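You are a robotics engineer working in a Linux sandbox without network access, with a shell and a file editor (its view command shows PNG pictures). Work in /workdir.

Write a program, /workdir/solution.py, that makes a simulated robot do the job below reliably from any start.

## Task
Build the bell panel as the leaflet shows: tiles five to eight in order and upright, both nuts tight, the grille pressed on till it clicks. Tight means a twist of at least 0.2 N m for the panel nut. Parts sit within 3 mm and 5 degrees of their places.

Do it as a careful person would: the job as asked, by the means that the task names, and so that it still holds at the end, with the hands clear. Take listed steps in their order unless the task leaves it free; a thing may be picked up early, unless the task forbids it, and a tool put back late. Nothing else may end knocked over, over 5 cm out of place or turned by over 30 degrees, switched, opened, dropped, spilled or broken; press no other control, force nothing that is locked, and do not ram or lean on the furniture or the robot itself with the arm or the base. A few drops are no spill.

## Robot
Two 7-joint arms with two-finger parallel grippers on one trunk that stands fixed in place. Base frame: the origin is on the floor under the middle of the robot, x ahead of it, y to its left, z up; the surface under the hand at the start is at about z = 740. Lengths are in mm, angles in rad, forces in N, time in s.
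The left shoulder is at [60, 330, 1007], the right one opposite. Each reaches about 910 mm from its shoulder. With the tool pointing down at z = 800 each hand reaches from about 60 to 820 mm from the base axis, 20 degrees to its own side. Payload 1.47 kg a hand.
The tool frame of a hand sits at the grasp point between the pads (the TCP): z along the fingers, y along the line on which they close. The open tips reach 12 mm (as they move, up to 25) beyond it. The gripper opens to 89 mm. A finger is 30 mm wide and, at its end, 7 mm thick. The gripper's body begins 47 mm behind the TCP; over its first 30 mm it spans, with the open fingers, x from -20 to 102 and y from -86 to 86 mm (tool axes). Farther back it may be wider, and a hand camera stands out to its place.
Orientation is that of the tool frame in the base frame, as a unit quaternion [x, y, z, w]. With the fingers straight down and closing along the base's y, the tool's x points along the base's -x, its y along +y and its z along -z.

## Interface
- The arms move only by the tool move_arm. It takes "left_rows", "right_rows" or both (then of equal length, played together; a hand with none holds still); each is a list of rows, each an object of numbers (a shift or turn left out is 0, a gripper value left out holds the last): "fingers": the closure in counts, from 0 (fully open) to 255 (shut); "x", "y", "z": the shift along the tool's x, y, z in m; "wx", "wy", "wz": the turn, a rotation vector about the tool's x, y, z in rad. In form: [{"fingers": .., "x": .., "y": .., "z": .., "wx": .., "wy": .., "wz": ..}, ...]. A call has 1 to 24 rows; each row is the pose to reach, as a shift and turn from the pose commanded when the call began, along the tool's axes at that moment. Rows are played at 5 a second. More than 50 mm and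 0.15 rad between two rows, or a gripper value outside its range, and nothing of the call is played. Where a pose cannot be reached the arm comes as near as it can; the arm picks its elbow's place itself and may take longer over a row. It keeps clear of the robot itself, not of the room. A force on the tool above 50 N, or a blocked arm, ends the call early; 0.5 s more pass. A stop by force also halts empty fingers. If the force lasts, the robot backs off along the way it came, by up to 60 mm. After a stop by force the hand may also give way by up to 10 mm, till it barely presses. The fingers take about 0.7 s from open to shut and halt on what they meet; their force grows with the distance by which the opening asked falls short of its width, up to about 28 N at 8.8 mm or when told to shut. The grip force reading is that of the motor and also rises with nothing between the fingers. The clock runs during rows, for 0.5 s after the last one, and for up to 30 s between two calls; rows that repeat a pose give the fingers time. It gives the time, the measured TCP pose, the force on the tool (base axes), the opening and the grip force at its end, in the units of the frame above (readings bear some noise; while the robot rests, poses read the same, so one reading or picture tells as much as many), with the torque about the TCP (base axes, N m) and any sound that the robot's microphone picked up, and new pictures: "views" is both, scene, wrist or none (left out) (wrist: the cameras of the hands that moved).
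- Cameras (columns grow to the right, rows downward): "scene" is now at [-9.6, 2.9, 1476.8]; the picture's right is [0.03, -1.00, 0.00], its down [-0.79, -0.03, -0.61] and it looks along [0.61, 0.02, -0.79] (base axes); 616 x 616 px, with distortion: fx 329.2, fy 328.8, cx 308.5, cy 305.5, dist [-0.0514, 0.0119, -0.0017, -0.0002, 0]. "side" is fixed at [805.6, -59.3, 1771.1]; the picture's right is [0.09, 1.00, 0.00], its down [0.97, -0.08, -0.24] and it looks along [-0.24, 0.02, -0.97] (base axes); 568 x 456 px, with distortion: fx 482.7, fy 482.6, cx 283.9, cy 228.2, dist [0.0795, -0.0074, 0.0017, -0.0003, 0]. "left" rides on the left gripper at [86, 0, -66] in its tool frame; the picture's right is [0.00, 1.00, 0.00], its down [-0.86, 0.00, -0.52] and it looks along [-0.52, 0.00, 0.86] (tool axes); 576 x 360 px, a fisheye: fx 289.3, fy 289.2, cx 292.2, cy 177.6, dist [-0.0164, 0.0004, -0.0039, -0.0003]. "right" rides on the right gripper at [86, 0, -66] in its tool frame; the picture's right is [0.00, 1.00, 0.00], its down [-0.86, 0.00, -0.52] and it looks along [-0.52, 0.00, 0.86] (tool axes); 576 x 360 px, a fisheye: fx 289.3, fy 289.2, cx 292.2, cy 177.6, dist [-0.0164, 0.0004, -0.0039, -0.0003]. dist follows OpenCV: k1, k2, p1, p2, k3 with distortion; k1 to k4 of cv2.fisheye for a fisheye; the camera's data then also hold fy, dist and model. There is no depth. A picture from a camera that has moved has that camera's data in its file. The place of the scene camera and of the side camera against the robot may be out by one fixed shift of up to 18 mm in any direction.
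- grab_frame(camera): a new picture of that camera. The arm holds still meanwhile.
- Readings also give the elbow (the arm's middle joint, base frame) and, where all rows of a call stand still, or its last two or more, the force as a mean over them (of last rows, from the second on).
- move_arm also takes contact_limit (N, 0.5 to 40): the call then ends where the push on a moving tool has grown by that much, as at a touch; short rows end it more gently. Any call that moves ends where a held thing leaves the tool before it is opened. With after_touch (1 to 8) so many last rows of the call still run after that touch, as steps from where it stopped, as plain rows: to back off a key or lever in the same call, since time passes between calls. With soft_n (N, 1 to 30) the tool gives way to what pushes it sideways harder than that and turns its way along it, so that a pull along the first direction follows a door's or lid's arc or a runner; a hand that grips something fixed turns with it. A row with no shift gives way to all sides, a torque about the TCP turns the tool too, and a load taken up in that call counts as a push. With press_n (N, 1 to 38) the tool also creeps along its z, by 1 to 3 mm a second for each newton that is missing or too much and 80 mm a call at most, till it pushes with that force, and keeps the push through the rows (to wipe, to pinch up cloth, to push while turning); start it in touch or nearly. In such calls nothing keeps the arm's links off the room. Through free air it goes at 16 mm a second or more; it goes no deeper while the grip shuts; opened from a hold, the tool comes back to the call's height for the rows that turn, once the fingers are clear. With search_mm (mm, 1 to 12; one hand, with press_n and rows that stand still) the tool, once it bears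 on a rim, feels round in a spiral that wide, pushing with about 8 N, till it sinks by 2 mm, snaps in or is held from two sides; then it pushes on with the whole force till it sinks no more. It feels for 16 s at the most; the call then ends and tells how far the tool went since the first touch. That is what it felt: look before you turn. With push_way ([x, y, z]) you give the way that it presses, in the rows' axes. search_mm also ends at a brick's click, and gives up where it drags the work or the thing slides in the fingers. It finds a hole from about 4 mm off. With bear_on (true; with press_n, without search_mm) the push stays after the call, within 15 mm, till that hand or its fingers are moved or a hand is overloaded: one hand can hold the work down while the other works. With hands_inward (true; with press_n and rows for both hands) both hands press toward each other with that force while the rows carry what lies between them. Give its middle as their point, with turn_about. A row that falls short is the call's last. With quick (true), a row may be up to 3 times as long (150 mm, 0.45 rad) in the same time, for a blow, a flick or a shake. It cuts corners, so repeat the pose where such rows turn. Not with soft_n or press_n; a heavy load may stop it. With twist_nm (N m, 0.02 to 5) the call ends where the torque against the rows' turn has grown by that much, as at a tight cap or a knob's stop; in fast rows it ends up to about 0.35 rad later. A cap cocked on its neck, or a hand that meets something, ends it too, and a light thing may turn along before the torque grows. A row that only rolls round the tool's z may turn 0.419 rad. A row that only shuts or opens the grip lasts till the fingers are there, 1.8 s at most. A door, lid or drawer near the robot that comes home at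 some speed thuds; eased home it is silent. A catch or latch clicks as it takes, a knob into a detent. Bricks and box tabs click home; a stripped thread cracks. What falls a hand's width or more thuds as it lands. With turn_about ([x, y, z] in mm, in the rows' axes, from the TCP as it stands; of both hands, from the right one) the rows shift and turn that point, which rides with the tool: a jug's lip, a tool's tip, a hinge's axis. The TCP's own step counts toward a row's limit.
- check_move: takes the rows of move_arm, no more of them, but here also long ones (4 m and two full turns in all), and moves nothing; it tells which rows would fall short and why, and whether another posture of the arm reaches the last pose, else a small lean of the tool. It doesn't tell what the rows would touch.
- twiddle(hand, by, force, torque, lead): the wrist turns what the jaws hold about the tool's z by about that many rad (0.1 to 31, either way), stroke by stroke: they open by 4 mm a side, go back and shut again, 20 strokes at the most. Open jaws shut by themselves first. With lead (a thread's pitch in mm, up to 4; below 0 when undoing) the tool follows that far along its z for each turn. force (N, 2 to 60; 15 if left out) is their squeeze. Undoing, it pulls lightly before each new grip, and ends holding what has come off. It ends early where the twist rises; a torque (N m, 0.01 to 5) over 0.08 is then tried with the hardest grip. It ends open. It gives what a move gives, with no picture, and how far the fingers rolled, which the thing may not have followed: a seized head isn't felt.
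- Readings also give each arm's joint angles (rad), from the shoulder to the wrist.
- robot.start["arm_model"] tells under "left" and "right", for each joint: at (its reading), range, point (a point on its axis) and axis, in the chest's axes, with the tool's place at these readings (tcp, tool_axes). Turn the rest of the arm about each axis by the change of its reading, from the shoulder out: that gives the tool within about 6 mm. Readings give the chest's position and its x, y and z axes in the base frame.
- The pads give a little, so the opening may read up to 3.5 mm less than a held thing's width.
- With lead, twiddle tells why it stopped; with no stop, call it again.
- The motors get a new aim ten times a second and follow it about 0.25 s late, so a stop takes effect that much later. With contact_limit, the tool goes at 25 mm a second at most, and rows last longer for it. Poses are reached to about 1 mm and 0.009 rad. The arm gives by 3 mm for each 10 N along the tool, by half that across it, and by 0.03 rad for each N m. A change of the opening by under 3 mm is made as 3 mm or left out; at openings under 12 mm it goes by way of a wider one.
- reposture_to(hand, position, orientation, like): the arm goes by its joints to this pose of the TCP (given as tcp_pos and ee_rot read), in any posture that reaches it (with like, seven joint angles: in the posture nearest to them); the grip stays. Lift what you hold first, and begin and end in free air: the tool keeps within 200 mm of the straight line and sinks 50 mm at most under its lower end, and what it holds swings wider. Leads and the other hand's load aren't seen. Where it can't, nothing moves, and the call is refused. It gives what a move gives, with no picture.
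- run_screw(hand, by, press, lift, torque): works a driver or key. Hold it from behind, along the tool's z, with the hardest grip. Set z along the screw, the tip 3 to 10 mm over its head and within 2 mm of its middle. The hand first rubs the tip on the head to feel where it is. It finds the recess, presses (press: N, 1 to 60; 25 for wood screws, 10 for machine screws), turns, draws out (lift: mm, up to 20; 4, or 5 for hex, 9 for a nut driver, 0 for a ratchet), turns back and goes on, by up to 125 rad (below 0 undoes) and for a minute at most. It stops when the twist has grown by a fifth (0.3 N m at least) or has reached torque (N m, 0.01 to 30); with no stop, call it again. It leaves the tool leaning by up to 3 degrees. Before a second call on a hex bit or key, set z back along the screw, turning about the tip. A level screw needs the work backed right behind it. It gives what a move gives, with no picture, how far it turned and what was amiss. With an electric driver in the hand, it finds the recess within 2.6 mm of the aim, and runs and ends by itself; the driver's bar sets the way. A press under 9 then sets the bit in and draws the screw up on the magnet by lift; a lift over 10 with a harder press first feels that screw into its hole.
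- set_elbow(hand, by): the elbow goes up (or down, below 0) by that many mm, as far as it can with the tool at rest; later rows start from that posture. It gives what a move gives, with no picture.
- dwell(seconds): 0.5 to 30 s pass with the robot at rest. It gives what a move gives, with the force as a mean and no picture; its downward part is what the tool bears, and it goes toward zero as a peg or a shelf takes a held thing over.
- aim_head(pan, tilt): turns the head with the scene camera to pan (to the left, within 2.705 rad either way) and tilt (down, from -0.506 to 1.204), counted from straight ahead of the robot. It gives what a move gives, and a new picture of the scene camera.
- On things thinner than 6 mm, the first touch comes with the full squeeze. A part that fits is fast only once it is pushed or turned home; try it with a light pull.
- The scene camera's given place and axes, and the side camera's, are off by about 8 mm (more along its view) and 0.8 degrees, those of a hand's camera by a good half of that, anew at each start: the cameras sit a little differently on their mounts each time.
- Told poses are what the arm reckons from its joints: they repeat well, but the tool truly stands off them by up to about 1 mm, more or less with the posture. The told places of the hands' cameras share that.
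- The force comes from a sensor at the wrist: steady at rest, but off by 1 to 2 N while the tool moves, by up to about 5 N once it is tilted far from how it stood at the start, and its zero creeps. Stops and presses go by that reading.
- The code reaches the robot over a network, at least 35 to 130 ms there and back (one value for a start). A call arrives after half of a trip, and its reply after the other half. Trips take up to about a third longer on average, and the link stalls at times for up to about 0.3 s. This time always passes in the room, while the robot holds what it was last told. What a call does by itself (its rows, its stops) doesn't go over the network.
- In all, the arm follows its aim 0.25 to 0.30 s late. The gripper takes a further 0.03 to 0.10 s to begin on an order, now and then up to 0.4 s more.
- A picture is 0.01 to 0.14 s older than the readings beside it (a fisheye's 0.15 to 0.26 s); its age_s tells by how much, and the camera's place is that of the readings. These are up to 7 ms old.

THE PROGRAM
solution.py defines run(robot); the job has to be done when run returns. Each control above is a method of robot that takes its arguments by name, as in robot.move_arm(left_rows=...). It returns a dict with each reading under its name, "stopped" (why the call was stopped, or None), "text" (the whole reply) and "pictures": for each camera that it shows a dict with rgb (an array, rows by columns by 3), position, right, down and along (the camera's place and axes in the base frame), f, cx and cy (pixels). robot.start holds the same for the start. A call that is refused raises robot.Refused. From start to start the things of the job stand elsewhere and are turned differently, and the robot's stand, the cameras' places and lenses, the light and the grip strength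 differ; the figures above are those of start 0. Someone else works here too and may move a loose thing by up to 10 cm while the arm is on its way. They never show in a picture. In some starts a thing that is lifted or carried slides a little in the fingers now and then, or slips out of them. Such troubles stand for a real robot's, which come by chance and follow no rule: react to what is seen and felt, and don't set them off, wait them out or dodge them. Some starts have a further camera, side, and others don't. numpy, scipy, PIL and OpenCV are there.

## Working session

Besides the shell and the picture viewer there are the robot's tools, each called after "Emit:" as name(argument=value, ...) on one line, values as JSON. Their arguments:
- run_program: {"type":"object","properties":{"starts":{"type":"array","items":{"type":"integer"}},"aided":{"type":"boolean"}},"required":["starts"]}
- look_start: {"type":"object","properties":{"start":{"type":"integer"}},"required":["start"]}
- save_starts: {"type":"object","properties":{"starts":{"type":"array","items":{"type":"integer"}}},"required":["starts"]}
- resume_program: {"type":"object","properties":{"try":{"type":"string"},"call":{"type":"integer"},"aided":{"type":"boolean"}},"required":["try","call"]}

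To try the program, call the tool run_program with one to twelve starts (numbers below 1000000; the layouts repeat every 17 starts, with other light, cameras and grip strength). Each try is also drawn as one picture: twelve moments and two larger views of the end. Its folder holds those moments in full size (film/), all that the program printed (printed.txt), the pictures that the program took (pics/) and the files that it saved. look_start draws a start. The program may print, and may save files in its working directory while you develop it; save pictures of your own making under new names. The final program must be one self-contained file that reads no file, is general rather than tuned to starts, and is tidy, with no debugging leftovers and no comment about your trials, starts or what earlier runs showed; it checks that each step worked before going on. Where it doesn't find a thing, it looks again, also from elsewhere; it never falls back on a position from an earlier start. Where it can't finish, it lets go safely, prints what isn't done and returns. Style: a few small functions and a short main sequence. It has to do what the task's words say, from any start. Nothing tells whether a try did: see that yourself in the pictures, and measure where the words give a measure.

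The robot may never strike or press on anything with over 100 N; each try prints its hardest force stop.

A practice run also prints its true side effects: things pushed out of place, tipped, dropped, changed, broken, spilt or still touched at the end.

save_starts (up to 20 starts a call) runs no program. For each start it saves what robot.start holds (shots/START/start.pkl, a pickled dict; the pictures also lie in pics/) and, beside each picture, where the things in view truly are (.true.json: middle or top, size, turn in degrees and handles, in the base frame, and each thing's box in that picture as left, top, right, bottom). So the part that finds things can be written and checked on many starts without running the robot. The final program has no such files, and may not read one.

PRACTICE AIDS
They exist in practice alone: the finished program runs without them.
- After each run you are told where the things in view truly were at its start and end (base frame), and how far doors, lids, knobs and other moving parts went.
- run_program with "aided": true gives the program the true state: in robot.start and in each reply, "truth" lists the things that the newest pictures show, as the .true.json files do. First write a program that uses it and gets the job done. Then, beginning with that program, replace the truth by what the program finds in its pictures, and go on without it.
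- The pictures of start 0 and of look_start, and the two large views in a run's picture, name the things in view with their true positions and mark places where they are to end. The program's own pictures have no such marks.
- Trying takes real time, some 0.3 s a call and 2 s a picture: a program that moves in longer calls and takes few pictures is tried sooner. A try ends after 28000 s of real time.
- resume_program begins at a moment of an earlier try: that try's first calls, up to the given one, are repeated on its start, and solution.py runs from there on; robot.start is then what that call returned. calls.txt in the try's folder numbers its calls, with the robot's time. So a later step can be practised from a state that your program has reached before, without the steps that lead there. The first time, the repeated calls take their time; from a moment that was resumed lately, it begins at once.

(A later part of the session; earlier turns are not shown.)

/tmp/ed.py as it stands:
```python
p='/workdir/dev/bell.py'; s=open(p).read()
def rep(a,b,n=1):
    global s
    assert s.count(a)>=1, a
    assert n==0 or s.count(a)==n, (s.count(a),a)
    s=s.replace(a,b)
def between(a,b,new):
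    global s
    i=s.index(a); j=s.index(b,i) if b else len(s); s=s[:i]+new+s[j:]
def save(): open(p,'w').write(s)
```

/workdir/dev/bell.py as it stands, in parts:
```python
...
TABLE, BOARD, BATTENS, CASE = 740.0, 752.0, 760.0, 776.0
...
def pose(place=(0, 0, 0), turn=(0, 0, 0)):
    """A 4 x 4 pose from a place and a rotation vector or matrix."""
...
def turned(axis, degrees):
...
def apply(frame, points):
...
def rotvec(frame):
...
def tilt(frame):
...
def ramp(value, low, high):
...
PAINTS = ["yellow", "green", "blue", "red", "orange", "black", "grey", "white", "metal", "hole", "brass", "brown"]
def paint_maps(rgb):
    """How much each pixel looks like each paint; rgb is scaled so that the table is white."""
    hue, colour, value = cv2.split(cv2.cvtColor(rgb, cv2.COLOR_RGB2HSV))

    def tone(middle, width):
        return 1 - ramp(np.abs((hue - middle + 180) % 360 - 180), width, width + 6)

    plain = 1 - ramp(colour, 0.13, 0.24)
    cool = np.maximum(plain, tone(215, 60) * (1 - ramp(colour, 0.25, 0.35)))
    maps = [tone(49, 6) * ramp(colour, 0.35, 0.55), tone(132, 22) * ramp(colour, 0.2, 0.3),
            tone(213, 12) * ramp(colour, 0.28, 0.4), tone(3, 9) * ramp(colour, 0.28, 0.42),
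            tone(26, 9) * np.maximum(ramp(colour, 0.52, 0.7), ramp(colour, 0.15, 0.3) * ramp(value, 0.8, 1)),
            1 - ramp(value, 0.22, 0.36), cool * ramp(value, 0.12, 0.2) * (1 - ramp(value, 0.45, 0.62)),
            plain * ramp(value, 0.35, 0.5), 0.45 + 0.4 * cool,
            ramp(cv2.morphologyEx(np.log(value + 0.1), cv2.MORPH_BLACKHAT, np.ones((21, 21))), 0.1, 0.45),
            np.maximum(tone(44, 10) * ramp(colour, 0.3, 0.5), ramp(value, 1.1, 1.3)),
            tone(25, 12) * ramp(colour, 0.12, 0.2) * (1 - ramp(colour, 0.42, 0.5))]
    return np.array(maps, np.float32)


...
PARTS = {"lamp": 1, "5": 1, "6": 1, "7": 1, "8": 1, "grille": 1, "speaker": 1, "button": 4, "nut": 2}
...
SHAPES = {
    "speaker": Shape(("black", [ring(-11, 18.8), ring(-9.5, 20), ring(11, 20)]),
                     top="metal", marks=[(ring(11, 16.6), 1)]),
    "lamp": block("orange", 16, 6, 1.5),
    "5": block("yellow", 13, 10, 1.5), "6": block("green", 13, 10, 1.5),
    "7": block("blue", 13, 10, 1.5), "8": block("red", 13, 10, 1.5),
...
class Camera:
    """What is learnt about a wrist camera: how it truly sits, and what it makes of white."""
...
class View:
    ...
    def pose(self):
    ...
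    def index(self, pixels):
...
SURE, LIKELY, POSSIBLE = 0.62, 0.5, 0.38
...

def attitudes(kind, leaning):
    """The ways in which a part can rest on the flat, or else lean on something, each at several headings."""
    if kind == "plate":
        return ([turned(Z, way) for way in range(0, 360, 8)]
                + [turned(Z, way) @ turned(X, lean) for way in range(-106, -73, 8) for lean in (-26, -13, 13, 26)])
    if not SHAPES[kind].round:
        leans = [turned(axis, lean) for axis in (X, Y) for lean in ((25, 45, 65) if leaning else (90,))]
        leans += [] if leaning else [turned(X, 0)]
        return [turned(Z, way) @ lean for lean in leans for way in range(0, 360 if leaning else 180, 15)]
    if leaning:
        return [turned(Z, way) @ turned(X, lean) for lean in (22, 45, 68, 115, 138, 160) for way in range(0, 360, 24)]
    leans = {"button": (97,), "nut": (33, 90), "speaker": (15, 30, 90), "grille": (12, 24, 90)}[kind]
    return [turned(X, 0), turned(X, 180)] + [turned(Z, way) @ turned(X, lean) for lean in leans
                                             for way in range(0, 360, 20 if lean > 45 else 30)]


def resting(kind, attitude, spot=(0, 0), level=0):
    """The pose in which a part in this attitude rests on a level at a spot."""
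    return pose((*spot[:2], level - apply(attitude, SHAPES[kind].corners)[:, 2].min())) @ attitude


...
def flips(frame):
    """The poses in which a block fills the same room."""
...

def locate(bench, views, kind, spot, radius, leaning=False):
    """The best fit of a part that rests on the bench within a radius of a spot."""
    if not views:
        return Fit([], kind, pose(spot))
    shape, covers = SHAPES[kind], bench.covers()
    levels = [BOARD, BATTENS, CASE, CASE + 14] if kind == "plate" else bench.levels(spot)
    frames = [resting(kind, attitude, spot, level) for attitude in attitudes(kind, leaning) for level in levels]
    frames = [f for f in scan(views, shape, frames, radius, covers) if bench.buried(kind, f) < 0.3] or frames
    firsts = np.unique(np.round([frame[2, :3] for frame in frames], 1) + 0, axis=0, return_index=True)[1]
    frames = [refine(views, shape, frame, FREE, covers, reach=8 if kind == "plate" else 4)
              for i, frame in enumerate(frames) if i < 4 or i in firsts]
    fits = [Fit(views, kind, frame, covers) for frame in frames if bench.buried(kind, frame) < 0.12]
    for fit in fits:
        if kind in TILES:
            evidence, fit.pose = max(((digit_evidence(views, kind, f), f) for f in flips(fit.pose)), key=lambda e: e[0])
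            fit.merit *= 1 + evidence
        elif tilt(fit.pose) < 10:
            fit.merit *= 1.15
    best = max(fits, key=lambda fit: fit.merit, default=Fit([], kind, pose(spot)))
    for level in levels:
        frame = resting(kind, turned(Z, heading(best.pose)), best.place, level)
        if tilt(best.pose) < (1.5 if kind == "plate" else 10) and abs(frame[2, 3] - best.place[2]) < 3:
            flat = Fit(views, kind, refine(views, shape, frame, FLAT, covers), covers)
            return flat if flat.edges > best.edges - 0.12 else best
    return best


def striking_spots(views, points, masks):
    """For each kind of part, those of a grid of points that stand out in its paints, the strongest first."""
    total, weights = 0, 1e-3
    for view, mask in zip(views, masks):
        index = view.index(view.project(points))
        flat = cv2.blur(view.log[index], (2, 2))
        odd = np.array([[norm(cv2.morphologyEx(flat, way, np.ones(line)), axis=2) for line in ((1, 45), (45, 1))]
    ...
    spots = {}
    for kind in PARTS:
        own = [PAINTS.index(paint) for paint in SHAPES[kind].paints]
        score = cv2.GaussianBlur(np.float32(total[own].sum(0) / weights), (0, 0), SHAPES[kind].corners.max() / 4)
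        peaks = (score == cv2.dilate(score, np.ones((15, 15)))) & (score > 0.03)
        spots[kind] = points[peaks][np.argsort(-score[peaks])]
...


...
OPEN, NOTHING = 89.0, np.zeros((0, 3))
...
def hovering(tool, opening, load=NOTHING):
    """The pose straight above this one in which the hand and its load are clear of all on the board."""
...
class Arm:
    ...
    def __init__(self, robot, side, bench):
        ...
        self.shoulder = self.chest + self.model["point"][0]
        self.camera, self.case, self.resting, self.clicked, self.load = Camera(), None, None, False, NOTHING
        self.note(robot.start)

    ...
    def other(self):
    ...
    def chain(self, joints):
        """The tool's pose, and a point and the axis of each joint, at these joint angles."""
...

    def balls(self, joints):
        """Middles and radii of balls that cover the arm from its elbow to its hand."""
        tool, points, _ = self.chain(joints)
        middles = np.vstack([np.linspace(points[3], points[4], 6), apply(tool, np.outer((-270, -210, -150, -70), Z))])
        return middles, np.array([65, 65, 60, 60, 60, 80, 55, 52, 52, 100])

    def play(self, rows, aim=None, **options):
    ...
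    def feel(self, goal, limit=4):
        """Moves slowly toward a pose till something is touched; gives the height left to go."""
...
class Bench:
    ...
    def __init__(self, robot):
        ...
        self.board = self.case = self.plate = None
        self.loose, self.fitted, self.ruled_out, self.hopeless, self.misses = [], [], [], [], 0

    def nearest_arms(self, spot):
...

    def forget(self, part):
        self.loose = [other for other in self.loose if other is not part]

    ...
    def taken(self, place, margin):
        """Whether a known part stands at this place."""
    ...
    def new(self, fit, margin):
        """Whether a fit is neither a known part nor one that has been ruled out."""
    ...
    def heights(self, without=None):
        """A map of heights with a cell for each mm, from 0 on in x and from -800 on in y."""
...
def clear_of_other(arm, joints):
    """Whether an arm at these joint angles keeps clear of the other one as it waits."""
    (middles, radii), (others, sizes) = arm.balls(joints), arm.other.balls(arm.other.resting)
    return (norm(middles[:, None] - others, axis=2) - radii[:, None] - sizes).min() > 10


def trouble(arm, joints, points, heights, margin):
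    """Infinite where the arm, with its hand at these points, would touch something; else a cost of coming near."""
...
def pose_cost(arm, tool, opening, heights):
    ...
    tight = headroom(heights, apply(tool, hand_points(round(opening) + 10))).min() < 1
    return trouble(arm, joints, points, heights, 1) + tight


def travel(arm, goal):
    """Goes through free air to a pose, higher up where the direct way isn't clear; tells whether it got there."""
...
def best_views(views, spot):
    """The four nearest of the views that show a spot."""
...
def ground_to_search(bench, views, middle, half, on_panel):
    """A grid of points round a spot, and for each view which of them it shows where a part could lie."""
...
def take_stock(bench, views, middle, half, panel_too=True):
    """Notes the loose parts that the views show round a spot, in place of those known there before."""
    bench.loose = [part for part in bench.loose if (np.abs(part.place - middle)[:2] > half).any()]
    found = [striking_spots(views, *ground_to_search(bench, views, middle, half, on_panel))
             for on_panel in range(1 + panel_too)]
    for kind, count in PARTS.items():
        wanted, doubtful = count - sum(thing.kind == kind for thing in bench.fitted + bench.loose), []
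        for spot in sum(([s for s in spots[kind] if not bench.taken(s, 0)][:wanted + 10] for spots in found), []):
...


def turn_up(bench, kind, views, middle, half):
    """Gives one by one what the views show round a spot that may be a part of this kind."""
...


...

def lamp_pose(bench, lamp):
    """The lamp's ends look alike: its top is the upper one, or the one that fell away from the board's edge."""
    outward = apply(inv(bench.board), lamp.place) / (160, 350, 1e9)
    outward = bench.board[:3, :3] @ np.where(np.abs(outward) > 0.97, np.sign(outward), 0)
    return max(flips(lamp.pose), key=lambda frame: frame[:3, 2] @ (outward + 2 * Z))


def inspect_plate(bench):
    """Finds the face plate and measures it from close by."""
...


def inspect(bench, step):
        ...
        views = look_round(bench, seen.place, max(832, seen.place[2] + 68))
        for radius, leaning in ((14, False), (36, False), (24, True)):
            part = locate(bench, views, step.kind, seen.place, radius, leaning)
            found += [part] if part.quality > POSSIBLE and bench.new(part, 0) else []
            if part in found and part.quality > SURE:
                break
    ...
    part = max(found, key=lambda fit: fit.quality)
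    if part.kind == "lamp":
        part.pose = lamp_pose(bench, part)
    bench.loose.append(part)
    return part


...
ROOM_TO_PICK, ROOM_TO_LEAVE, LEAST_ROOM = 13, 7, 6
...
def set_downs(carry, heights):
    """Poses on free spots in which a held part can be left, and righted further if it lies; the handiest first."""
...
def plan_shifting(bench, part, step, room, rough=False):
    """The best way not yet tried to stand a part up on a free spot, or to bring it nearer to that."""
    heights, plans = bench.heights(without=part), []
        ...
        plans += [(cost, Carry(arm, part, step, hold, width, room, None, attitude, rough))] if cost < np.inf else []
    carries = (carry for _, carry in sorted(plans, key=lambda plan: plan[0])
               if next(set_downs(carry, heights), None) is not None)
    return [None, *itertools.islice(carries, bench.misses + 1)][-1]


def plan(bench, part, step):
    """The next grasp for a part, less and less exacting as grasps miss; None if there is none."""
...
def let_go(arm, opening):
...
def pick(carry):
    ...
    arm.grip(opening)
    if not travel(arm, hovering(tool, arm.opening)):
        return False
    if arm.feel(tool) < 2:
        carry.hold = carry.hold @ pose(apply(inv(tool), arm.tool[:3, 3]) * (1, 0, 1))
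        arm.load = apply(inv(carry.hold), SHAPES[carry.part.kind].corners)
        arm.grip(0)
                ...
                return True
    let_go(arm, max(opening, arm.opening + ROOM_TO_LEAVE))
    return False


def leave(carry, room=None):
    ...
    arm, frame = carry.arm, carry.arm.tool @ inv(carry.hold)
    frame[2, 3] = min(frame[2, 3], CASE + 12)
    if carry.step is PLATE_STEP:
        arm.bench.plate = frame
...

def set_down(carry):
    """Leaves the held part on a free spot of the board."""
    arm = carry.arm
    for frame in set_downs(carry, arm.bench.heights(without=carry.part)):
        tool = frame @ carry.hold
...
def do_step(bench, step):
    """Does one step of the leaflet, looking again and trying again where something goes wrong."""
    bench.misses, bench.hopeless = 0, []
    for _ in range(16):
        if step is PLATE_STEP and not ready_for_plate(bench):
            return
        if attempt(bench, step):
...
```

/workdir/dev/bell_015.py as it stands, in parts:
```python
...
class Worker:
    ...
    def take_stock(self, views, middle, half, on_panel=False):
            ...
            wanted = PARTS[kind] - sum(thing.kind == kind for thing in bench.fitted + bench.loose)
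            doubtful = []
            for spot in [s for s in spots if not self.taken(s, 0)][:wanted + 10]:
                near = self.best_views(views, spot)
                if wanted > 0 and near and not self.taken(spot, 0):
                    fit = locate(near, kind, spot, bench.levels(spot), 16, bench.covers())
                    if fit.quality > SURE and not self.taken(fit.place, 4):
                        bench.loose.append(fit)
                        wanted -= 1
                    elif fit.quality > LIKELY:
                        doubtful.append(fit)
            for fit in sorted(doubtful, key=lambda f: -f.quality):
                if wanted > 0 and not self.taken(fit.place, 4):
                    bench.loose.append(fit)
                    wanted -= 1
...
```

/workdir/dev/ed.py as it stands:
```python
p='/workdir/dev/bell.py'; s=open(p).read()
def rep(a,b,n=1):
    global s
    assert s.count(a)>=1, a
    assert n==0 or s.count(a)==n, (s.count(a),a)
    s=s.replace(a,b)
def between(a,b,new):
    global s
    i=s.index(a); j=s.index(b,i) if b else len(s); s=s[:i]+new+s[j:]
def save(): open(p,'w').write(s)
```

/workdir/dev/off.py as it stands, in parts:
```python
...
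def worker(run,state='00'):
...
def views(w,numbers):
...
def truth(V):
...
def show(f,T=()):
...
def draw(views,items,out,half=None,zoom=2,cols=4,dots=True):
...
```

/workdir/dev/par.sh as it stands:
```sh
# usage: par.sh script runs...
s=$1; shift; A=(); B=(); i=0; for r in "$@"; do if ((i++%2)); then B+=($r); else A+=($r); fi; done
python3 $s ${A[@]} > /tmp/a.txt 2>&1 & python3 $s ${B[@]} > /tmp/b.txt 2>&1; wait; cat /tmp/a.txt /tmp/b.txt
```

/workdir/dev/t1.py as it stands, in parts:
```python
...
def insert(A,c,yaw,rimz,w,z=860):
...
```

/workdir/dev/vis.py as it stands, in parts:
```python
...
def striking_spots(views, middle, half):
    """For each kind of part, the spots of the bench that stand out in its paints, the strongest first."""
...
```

View /tmp/o.png

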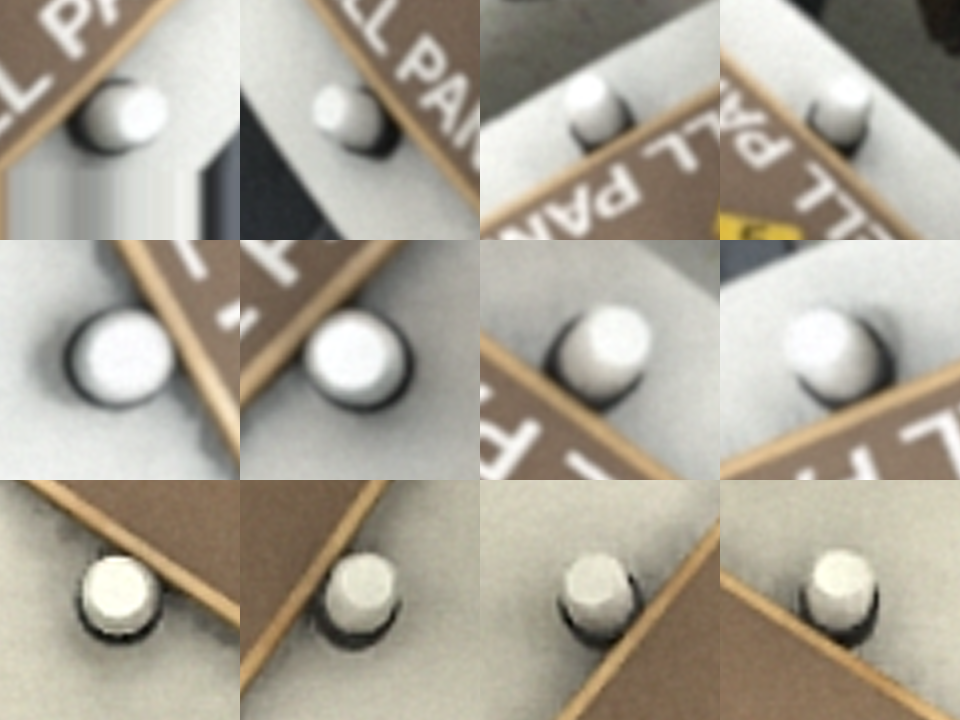

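```bash
cd /workdir; cat > /tmp/edit3.py <<'EOF'
exec(open('/workdir/dev/ed.py').read())
# thin black lines count as black
rep('''    plain = 1 - ramp(colour, 0.13, 0.24)
''','''    def dip(width):
        return ramp(cv2.morphologyEx(np.log(value + 0.1), cv2.MORPH_BLACKHAT, np.ones((width, width))), 0.1, 0.45)

    plain = 1 - ramp(colour, 0.13, 0.24)
''')
rep('''            1 - ramp(value, 0.22, 0.36), cool * ramp(value, 0.12, 0.2) * (1 - ramp(value, 0.45, 0.62)),
            plain * ramp(value, 0.35, 0.5), 0.45 + 0.4 * cool,
            ramp(cv2.morphologyEx(np.log(value + 0.1), cv2.MORPH_BLACKHAT, np.ones((21, 21))), 0.1, 0.45),
''','''            np.maximum(1 - ramp(value, 0.22, 0.36), dip(7) * (1 - ramp(value, 0.4, 0.55))),
            cool * ramp(value, 0.12, 0.2) * (1 - ramp(value, 0.45, 0.62)),
            plain * ramp(value, 0.35, 0.5), 0.45 + 0.4 * cool, dip(21),
''')
rep('''        own = [PAINTS.index(paint) for paint in SHAPES[kind].paints]
        score = cv2.GaussianBlur(np.float32(total[own].sum(0) / weights), (0, 0), SHAPES[kind].corners.max() / 4)
''','''        own = [np.float32(total[PAINTS.index(paint)] / weights) for paint in SHAPES[kind].paints]
        score = np.prod([cv2.GaussianBlur(m, (0, 0), SHAPES[kind].corners.max() / 4) for m in own], 0) ** (1 / len(own))
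''')
between('def attitudes(kind, leaning):','def resting(','''def attitudes(kind, leaning):
    """The ways in which a part can rest, also leaning on something if asked for, each at several headings."""
    if kind == "plate":
        return ([turned(Z, way) for way in range(0, 360, 8)]
                + [turned(Z, way) @ turned(X, lean) for way in range(-106, -73, 8) for lean in (-26, -13, 13, 26)])
    if not SHAPES[kind].round:
        leans = [turned(axis, lean) for axis in (X, Y) for lean in (90,) + leaning * (25, 45, 65, -25, -45, -65)]
        return [turned(Z, way) @ lean for lean in [np.eye(4)] + leans for way in range(0, 180, 15)]
    leans = {"button": (97,), "nut": (33, 90), "speaker": (15, 30, 90), "grille": (12, 24, 90)}[kind]
    leans += leaning * (20, 45, 68, 115, 138, 160)
    return [np.eye(4), turned(X, 180)] + [turned(Z, way) @ turned(X, lean) for lean in leans
                                          for way in range(0, 360, 20 if 45 < lean < 135 else 30)]


''')
# lamp
between('def lamp_pose(bench, lamp):','def inspect_plate(','')
rep('''def locate(bench,''','''def lamp_pose(bench, lamp):
    """The lamp's ends look alike. Its top is the upper one, or lies off the board's edge, or as the hand left it."""
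    outward = apply(inv(bench.board), lamp.place) / (160, 350, 1e9)
    outward = bench.board[:3, :3] @ np.where(np.abs(outward) > 0.97, np.sign(outward), 0)
    return max(flips(lamp.pose), key=lambda frame: frame[:3, 2] @ (2 * Z + outward + bench.last_top))


def locate(bench,''')
rep('''            fit.merit *= 1 + evidence
        elif tilt(fit.pose) < 10:
            fit.merit *= 1.15
''','''            fit.merit *= 1 + evidence
        else:
            fit.pose = lamp_pose(bench, fit) if kind == "lamp" else fit.pose
            fit.merit *= 1.15 if tilt(fit.pose) < 10 else 1
''')
rep('''    if part.kind == "lamp":
        part.pose = lamp_pose(bench, part)
    bench.loose.append(part)
    return part
''','''    bench.loose.append(part)
    return part
''')
rep('''        self.loose, self.fitted, self.ruled_out, self.hopeless, self.misses = [], [], [], [], 0
''','''        self.loose, self.fitted, self.ruled_out, self.hopeless, self.misses, self.last_top = [], [], [], [], 0, Z
''')
rep('''    frame[2, 3] = min(frame[2, 3], CASE + 12)
''','''    frame[2, 3], arm.bench.last_top = min(frame[2, 3], CASE + 12), frame[:3, 2]
''')
rep('''        for radius, leaning in ((14, False), (36, False), (24, True)):''','''        for radius, leaning, enough in ((14, False, SURE), (36, False, LIKELY), (24, True, LIKELY)):''')
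rep('''            if part in found and part.quality > SURE:''','''            if part in found and part.quality > enough:''')
# stock: doubtful ones last, across kinds
between('''    for kind, count in PARTS.items():
        wanted, doubtful''','def turn_up(','''    doubtful = []
    for kind in PARTS:
        free = [[spot for spot in spots[kind] if not bench.taken(spot, 0)] for spots in found]
        for spot in [spot for spots in free for spot in spots[:bench.missing(kind) + 10]]:
            if bench.missing(kind) and not bench.taken(spot, 0):
                fit = locate(bench, best_views(views, spot), kind, spot, max(22, SHAPES[kind].corners.max()))
                (bench.loose if fit.quality > SURE and bench.new(fit, 4) else doubtful).append(fit)
    for fit in sorted(doubtful, key=lambda f: -f.quality):
        if fit.quality > POSSIBLE and bench.missing(fit.kind) and bench.new(fit, 4):
            bench.loose.append(fit)


''')
rep('''    def forget(self, part):''','''    def missing(self, kind):
        return max(0, PARTS[kind] - sum(thing.kind == kind for thing in self.fitted + self.loose))

    def forget(self, part):''')
rep('''    bench.loose = [part for part in bench.loose if (np.abs(part.place - middle)[:2] > half).any()]
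''','''    bench.loose = [p for p in bench.loose if p.quality > LIKELY and (np.abs(p.place - middle)[:2] > half).any()]
''')
# the waiting arm's column and upper arm
rep('''    def balls(self, joints):
        """Middles and radii of balls that cover the arm from its elbow to its hand."""
        tool, points, _ = self.chain(joints)
        middles = np.vstack([np.linspace(points[3], points[4], 6), apply(tool, np.outer((-270, -210, -150, -70), Z))])
        return middles, np.array([65, 65, 60, 60, 60, 80, 55, 52, 52, 100])
''','''    def balls(self, joints, whole=False):
        """Middles and radii of balls that cover the whole arm with its column, or else from its elbow on."""
        tool, points, _ = self.chain(joints)
        middles = np.vstack([points[0] - np.outer((210, 140, 70), Z), np.linspace(points[0], points[2], 4),
                             np.linspace(points[3], points[4], 6), apply(tool, np.outer((-270, -210, -150, -70), Z))])
        radii = np.array([70, 70, 80, 95, 90, 75, 65, 65, 65, 60, 60, 60, 80, 55, 52, 52, 100])
        return (middles, radii) if whole else (middles[7:], radii[7:])
''')
rep('arm.other.balls(arm.other.resting)','arm.other.balls(arm.other.resting, whole=True)')
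# failed grasps are shunned
rep('''        self.camera, self.case, self.resting, self.clicked, self.load = Camera(), None, None, False, NOTHING
''','''        self.camera, self.case, self.resting = Camera(), None, None
        self.clicked, self.load, self.failures = False, NOTHING, []
''')
rep('''    return trouble(arm, joints, points, heights, 1) + tight
''','''    failures = sum(norm((tool - f)[:3, 3]) < 25 and norm(rotvec(inv(f) @ tool)) < 0.3 for f in arm.failures)
    return trouble(arm, joints, points, heights, 1) + tight + 12 * failures
''')
rep('''"""The best way not yet tried to stand a part up on a free spot, or to bring it nearer to that."""''','''"""The best way to stand a part up on a free spot, or to bring it nearer to that; None if there is none."""''')
rep('''    carries = (carry for _, carry in sorted(plans, key=lambda plan: plan[0])
               if next(set_downs(carry, heights), None) is not None)
    return [None, *itertools.islice(carries, bench.misses + 1)][-1]
''','''    carries = (carry for _, carry in sorted(plans, key=lambda plan: plan[0]))
    return next((carry for carry in carries for _ in set_downs(carry, heights)), None)
''')
rep('''    if not travel(arm, hovering(tool, arm.opening)):
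        return False
    if arm.feel(tool) < 2:
        carry.hold = carry.hold @ pose(apply(inv(tool), arm.tool[:3, 3]) * (1, 0, 1))
''','''    if travel(arm, hovering(tool, arm.opening)) and arm.feel(tool) < 2:
        if carry.seat is not None:
            carry.hold = carry.hold @ pose(apply(inv(tool), arm.tool[:3, 3]) * (1, 0, 1))
''')
rep('''    let_go(arm, max(opening, arm.opening + ROOM_TO_LEAVE))
    return False
''','''    let_go(arm, max(opening, arm.opening + ROOM_TO_LEAVE * bool(len(arm.load))))
    arm.failures.append(tool)
    return False
''')
rep('''    bench.misses, bench.hopeless = 0, []
    for _ in range(16):''','''    bench.misses, bench.hopeless = 0, []
    for arm in bench.arms:
        arm.failures = []
    for _ in range(16):''')
rep('''    """Leaves the held part on a free spot of the board."""
    arm = carry.arm
    for frame in set_downs(carry, arm.bench.heights(without=carry.part)):''','''    """Leaves the held part on a free spot of the board, or failing that where it was taken."""
    arm = carry.arm
    for frame in itertools.chain(set_downs(carry, arm.bench.heights(without=carry.part)), [carry.part.pose]):''')
save()
EOF
python3 /tmp/edit3.py; awk 'length>120{print FILENAME": "FNR": "$0}' dev/bell.py; export OMP_NUM_THREADS=1 OPENBLAS_NUM_THREADS=1; time bash dev/par.sh dev/e_survey.py $(ls -d runs/*/state_00.pkl | sed 's/runs.//; s/.state.*//') | cut -c1-250
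```

```text
013_start17 13 21s  | weak lamp(T81/0):0.45,0.59 speaker(T0/0):0.61,0.85 | false button@speaker:0.45,0.59 nut@speaker:0.51,0.82
013_start21 13 18s  | weak speaker(T0/0):0.62,0.85 nut(T91/90):0.59,0.73 | false nut@[-136  233]:0.47,0.71 nut@6:0.53,0.59 nut@[ 203 -247]:0.54,0.85 nut@[  54 -351]:0.39,0.67 nut@[ 219 -139]:0.52,0.84 nut@[-216  466]:0.43,0.85
014_start23 13 13s  | weak | false nut@button:0.58,0.85 nut@[-145  218]:0.44,0.56 nut@[-133  306]:0.47,0.65
014_start25 13 19s MISS [('lamp', [620.0, -324.0, 746.0], 90)] | weak speaker(T0/0):0.59,0.82 | false TAKEN lamp@lamp:0.41,0.82 button@speaker:0.52,0.54
014_start27 13 10s  | weak lamp(T0/0):0.63,0.86 | false
014_start29 13 10s  | weak 8(T0/0):0.60,0.78 | false nut@button:0.57,0.85
014_start31 13 13s  | weak | false
014_start33 13 10s  | weak | false
015_start36 13 10s  | weak | false grille@speaker:0.57,0.62
015_start39 13 11s  | weak | false grille@speaker:0.50,0.55
015_start50 13 9s  | weak | false
018_start54 13 10s  | weak | false
018_start58 13 10s  | weak | false
018_start61 13 10s  | weak | false
019_start63 13 15s  | weak 8(T0/0):0.56,0.82 button(T0/0):0.60,0.76 button(T94/103):0.76,0.87 | false nut@button:0.56,0.85
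019_start65 13 13s  | weak button(T94/100):0.61,0.71 | false nut@button:0.49,0.83 nut@[-132  314]:0.43,0.69
019_start72 13 13s  | weak | false
013_start19 13 10s  | weak | false nut@button:0.53,0.58
014_start22 13 13s  | weak | false grille@speaker:0.49,0.59
014_start24 13 9s  | weak | false
014_start26 12 23s MISS [('grille', [335.0, -193.0, 755.0], 20)] | weak | false nut@grille:0.52,0.84 nut@[-135  217]:0.53,0.69
014_start28 13 21s  | weak speaker(T0/0):0.62,0.83 | false button@speaker:0.54,0.57 nut@speaker:0.46,0.85 nut@[-137  219]:0.49,0.53
014_start30 13 32s MISS [('grille', [584.0, -239.0, 755.0], 18)] | weak speaker(T0/0):0.55,0.85 button(T80/90):0.62,0.69 button(T0/0):0.57,0.79 button(T0/0):0.61,1.00 | false TAKEN grille@grille:0.42,0.68 speaker@[-213 -290]:0.52,0.94 speaker@[-217  
014_start32 13 19s  | weak speaker(T0/0):0.61,0.85 button(T0/0):0.70,0.53 | false button@speaker:0.45,0.61 nut@speaker:0.48,0.65
015_start34 13 10s  | weak | false
015_start38 13 12s  | weak | false
015_start42 13 14s  | weak 6(T0/0):0.77,0.48 button(T0/0):0.59,0.84 | false
018_start52 13 15s MISS [('button', [379.0, 431.0, 750.0], 90)] | weak 7(T0/0):0.56,0.88 | false TAKEN button@button:0.61,0.70 button@[-211  223]:0.42,0.57 nut@button:0.48,0.75
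018_start57 13 12s  | weak | false grille@speaker:0.46,0.57 nut@button:0.56,0.85 nut@[-141  217]:0.53,0.64 nut@[-139  314]:0.51,0.64
018_start60 13 19s MISS [('grille', [335.0, -193.0, 755.0], 20)] | weak | false TAKEN grille@grille:0.43,0.84 nut@grille:0.57,0.52 nut@[-140  221]:0.53,0.73
019_start62 13 26s  | weak speaker(T0/0):0.51,0.81 nut(T0/0):0.58,0.82 | false button@speaker:0.49,0.62 nut@speaker:0.43,0.84 nut@[-136  232]:0.54,0.67 nut@[  37 -349]:0.41,0.62 nut@[-199   11]:0.44,0.83
019_start64 13 28s  | weak grille(T0/18):0.41,0.73 speaker(T0/0):0.56,0.85 | false button@speaker:0.51,0.56
019_start66 13 23s  | weak speaker(T0/0):0.57,0.85 button(T0/0):0.61,0.50 button(T0/0):0.61,0.50 | false button@speaker:0.47,0.61 nut@speaker:0.42,0.84
real	4m50.598s
user	8m26.140s
sys	0m0.827s
```

```bash
cd /workdir; cat > /tmp/r4.py <<'EOF'
import sys; sys.path.insert(0,'/workdir/dev')
from off import *
ims=[]
for run,k,c in (('014_start25','lamp',(620,-324,746)),('014_start26','grille',(335,-193,755)),('014_start30','grille',(584,-239,755)),('018_start52','button',(379,431,750)),('013_start17','lamp',None)):
    w=worker(run); V=views(w,range(2,26)); T=truth(V); c=np.array(c or [t['centre'] for t in T if t['kind']==k][0],float); w.loose=[]
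    sp=striking_spots(V,*ground_to_search(w,V,w.board[:3,3],(230,470),False))[k]
    d=norm((sp-c)[:,:2],axis=1); print(run,len(sp),'rank',np.where(d<40)[0],sp[d<40]-c)
    for s in list(sp[d<40])+[c]:
      for r in (14,max(22,SHAPES[k].corners.max()),36):
        near=best_views(V,s); f=locate(w,near,k,s,r); print('  ',r,[v.number for v in near],show(f,T),'%.1f'%f.merit)
    ims.append(draw(near,[(k,f.pose)],None,half=40,zoom=2.5,dots=False))
cv2.imwrite('/tmp/o.png',np.vstack(ims))
EOF
python3 /tmp/r4.py
```

```text
014_start25 1 rank [0] [[-0.  4. 14.]]
   14 [16, 17, 15, 14] <lamp [ 622.3 -318.9  758.8] T97 y134 e0.42 p0.82 q0.42 | lamp [ 2.3  5.1 12.8] T90> 7.1
   22 [16, 17, 15, 14] <lamp [ 622.3 -318.9  758.9] T97 y134 e0.41 p0.82 q0.41 | lamp [ 2.3  5.1 12.9] T90> 7.0
   36 [16, 17, 15, 14] <lamp [ 622.2 -318.9  759.1] T97 y135 e0.41 p0.81 q0.41 | lamp [ 2.2  5.1 13.1] T90> 6.9
   14 [16, 17, 15, 14] <lamp [ 619.9 -324.2  751.5] T0 y140 e0.33 p0.93 q0.33 | lamp [-0.1 -0.2  5.5] T90> 1.9
   22 [16, 17, 15, 14] <lamp [ 622.2 -318.9  758.7] T96 y133 e0.42 p0.82 q0.42 | lamp [ 2.2  5.1 12.7] T90> 7.2
   36 [16, 17, 15, 14] <lamp [ 622.2 -318.9  758.5] T96 y131 e0.41 p0.81 q0.41 | lamp [ 2.2  5.1 12.5] T90> 6.9
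014_start26 12 rank [0] [[ 7.  -3.2  5. ]]
   14 [17, 15, 16, 21] <grille [ 349.9 -191.9  767.1] T93 y99 e0.40 p0.76 q0.40 | grille [14.9  1.1 12.1] T20> 6.5
   28.0 [17, 15, 16, 21] <grille [ 347.5 -193.2  765.2] T90 y-79 e0.36 p0.76 q0.36 | grille [12.5 -0.2 10.2] T20> 6.3
   36 [17, 15, 16, 21] <grille [ 347.6 -193.3  765.2] T90 y-79 e0.36 p0.76 q0.36 | grille [12.6 -0.3 10.2] T20> 6.7
   14 [17, 15, 16, 21] <grille [ 343.5 -191.2  765.6] T89 y-58 e0.37 p0.69 q0.37 | grille [ 8.5  1.8 10.6] T20> 7.0
   28.0 [17, 15, 16, 21] <grille [ 343.4 -191.1  765.2] T89 y-58 e0.38 p0.69 q0.38 | grille [ 8.4  1.9 10.2] T20> 7.9
   36 [17, 15, 16, 21] <grille [ 347.5 -193.3  765.2] T90 y-79 e0.36 p0.76 q0.36 | grille [12.5 -0.3 10.2] T20> 7.2
014_start30 11 rank [0] [[-3.9  1.2  5. ]]
   14 [15, 17, 14, 22] <grille [ 566.  -240.9  769.4] T89 y-75 e0.42 p0.68 q0.42 | grille [-18.   -1.9  14.4] T18> 6.7
   28.0 [15, 17, 14, 22] <grille [ 566.  -240.9  769.4] T89 y-75 e0.42 p0.68 q0.42 | grille [-18.   -1.9  14.4] T18> 6.7
   36 [15, 17, 14, 22] <grille [ 584.7 -238.7  754.3] T19 y58 e0.85 p0.92 q0.85 | grille [ 0.7  0.3 -0.7] T18> 42.3
   14 [15, 17, 14, 22] <grille [ 584.8 -238.8  754.3] T19 y64 e0.85 p0.92 q0.85 | grille [ 0.8  0.2 -0.7] T18> 42.0
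   28.0 [15, 17, 14, 22] <grille [ 584.8 -238.8  754.3] T19 y64 e0.85 p0.92 q0.85 | grille [ 0.8  0.2 -0.7] T18> 42.0
   36 [15, 17, 14, 22] <grille [ 584.8 -238.8  754.3] T19 y64 e0.85 p0.92 q0.85 | grille [ 0.8  0.2 -0.7] T18> 42.0
018_start52 16 rank [3] [[ 8.4 -7.9 10. ]]
   14 [2, 4, 3, 7] <button [380.3 418.2 748. ] T91 y6 e0.61 p0.70 q0.61 | button [  1.3 -12.8  -2. ] T90> 19.7
   22 [2, 4, 3, 7] <button [380.3 418.2 748.1] T91 y5 e0.61 p0.70 q0.61 | button [  1.3 -12.8  -1.9] T90> 19.7
   36 [2, 4, 3, 7] <button [380.3 418.2 748.1] T92 y5 e0.60 p0.70 q0.60 | button [  1.3 -12.8  -1.9] T90> 19.5
   14 [2, 4, 3, 7] <button [379.2 432.2 748.6] T87 y-177 e0.64 p0.74 q0.64 | button [ 0.2  1.2 -1.4] T90> 19.8
   22 [2, 4, 3, 7] <button [379.2 432.2 748.6] T87 y-177 e0.64 p0.74 q0.64 | button [ 0.2  1.2 -1.4] T90> 19.8
   36 [2, 4, 3, 7] <button [379.2 432.2 748.6] T87 y-177 e0.64 p0.74 q0.64 | button [ 0.2  1.2 -1.4] T90> 19.8
013_start17 2 rank [0] [[0.  0.8 8. ]]
   14 [15, 17, 14, 22] <lamp [ 633.  -384.4  748.3] T81 y-15 e0.46 p0.59 q0.45 | lamp [-1.  -5.4 -3.7] T0> 8.5
   22 [15, 17, 14, 22] <lamp [ 633.2 -384.4  748.4] T82 y-15 e0.45 p0.59 q0.44 | lamp [-0.8 -5.4 -3.6] T0> 7.9
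   36 [15, 17, 14, 22] <lamp [ 633.2 -384.5  748.6] T83 y-15 e0.43 p0.59 q0.42 | lamp [-0.8 -5.5 -3.4] T0> 6.8
   14 [15, 17, 14, 22] <lamp [ 633.1 -384.4  748.3] T80 y-15 e0.45 p0.60 q0.44 | lamp [-0.9 -5.4 -3.7] T0> 8.0
   22 [15, 17, 14, 22] <lamp [ 632.9 -384.4  748.3] T81 y-15 e0.46 p0.59 q0.45 | lamp [-1.1 -5.4 -3.7] T0> 8.4
   36 [15, 17, 14, 22] <lamp [ 632.9 -384.4  748.3] T81 y-15 e0.46 p0.58 q0.44 | lamp [-1.1 -5.4 -3.7] T0> 8.4
```

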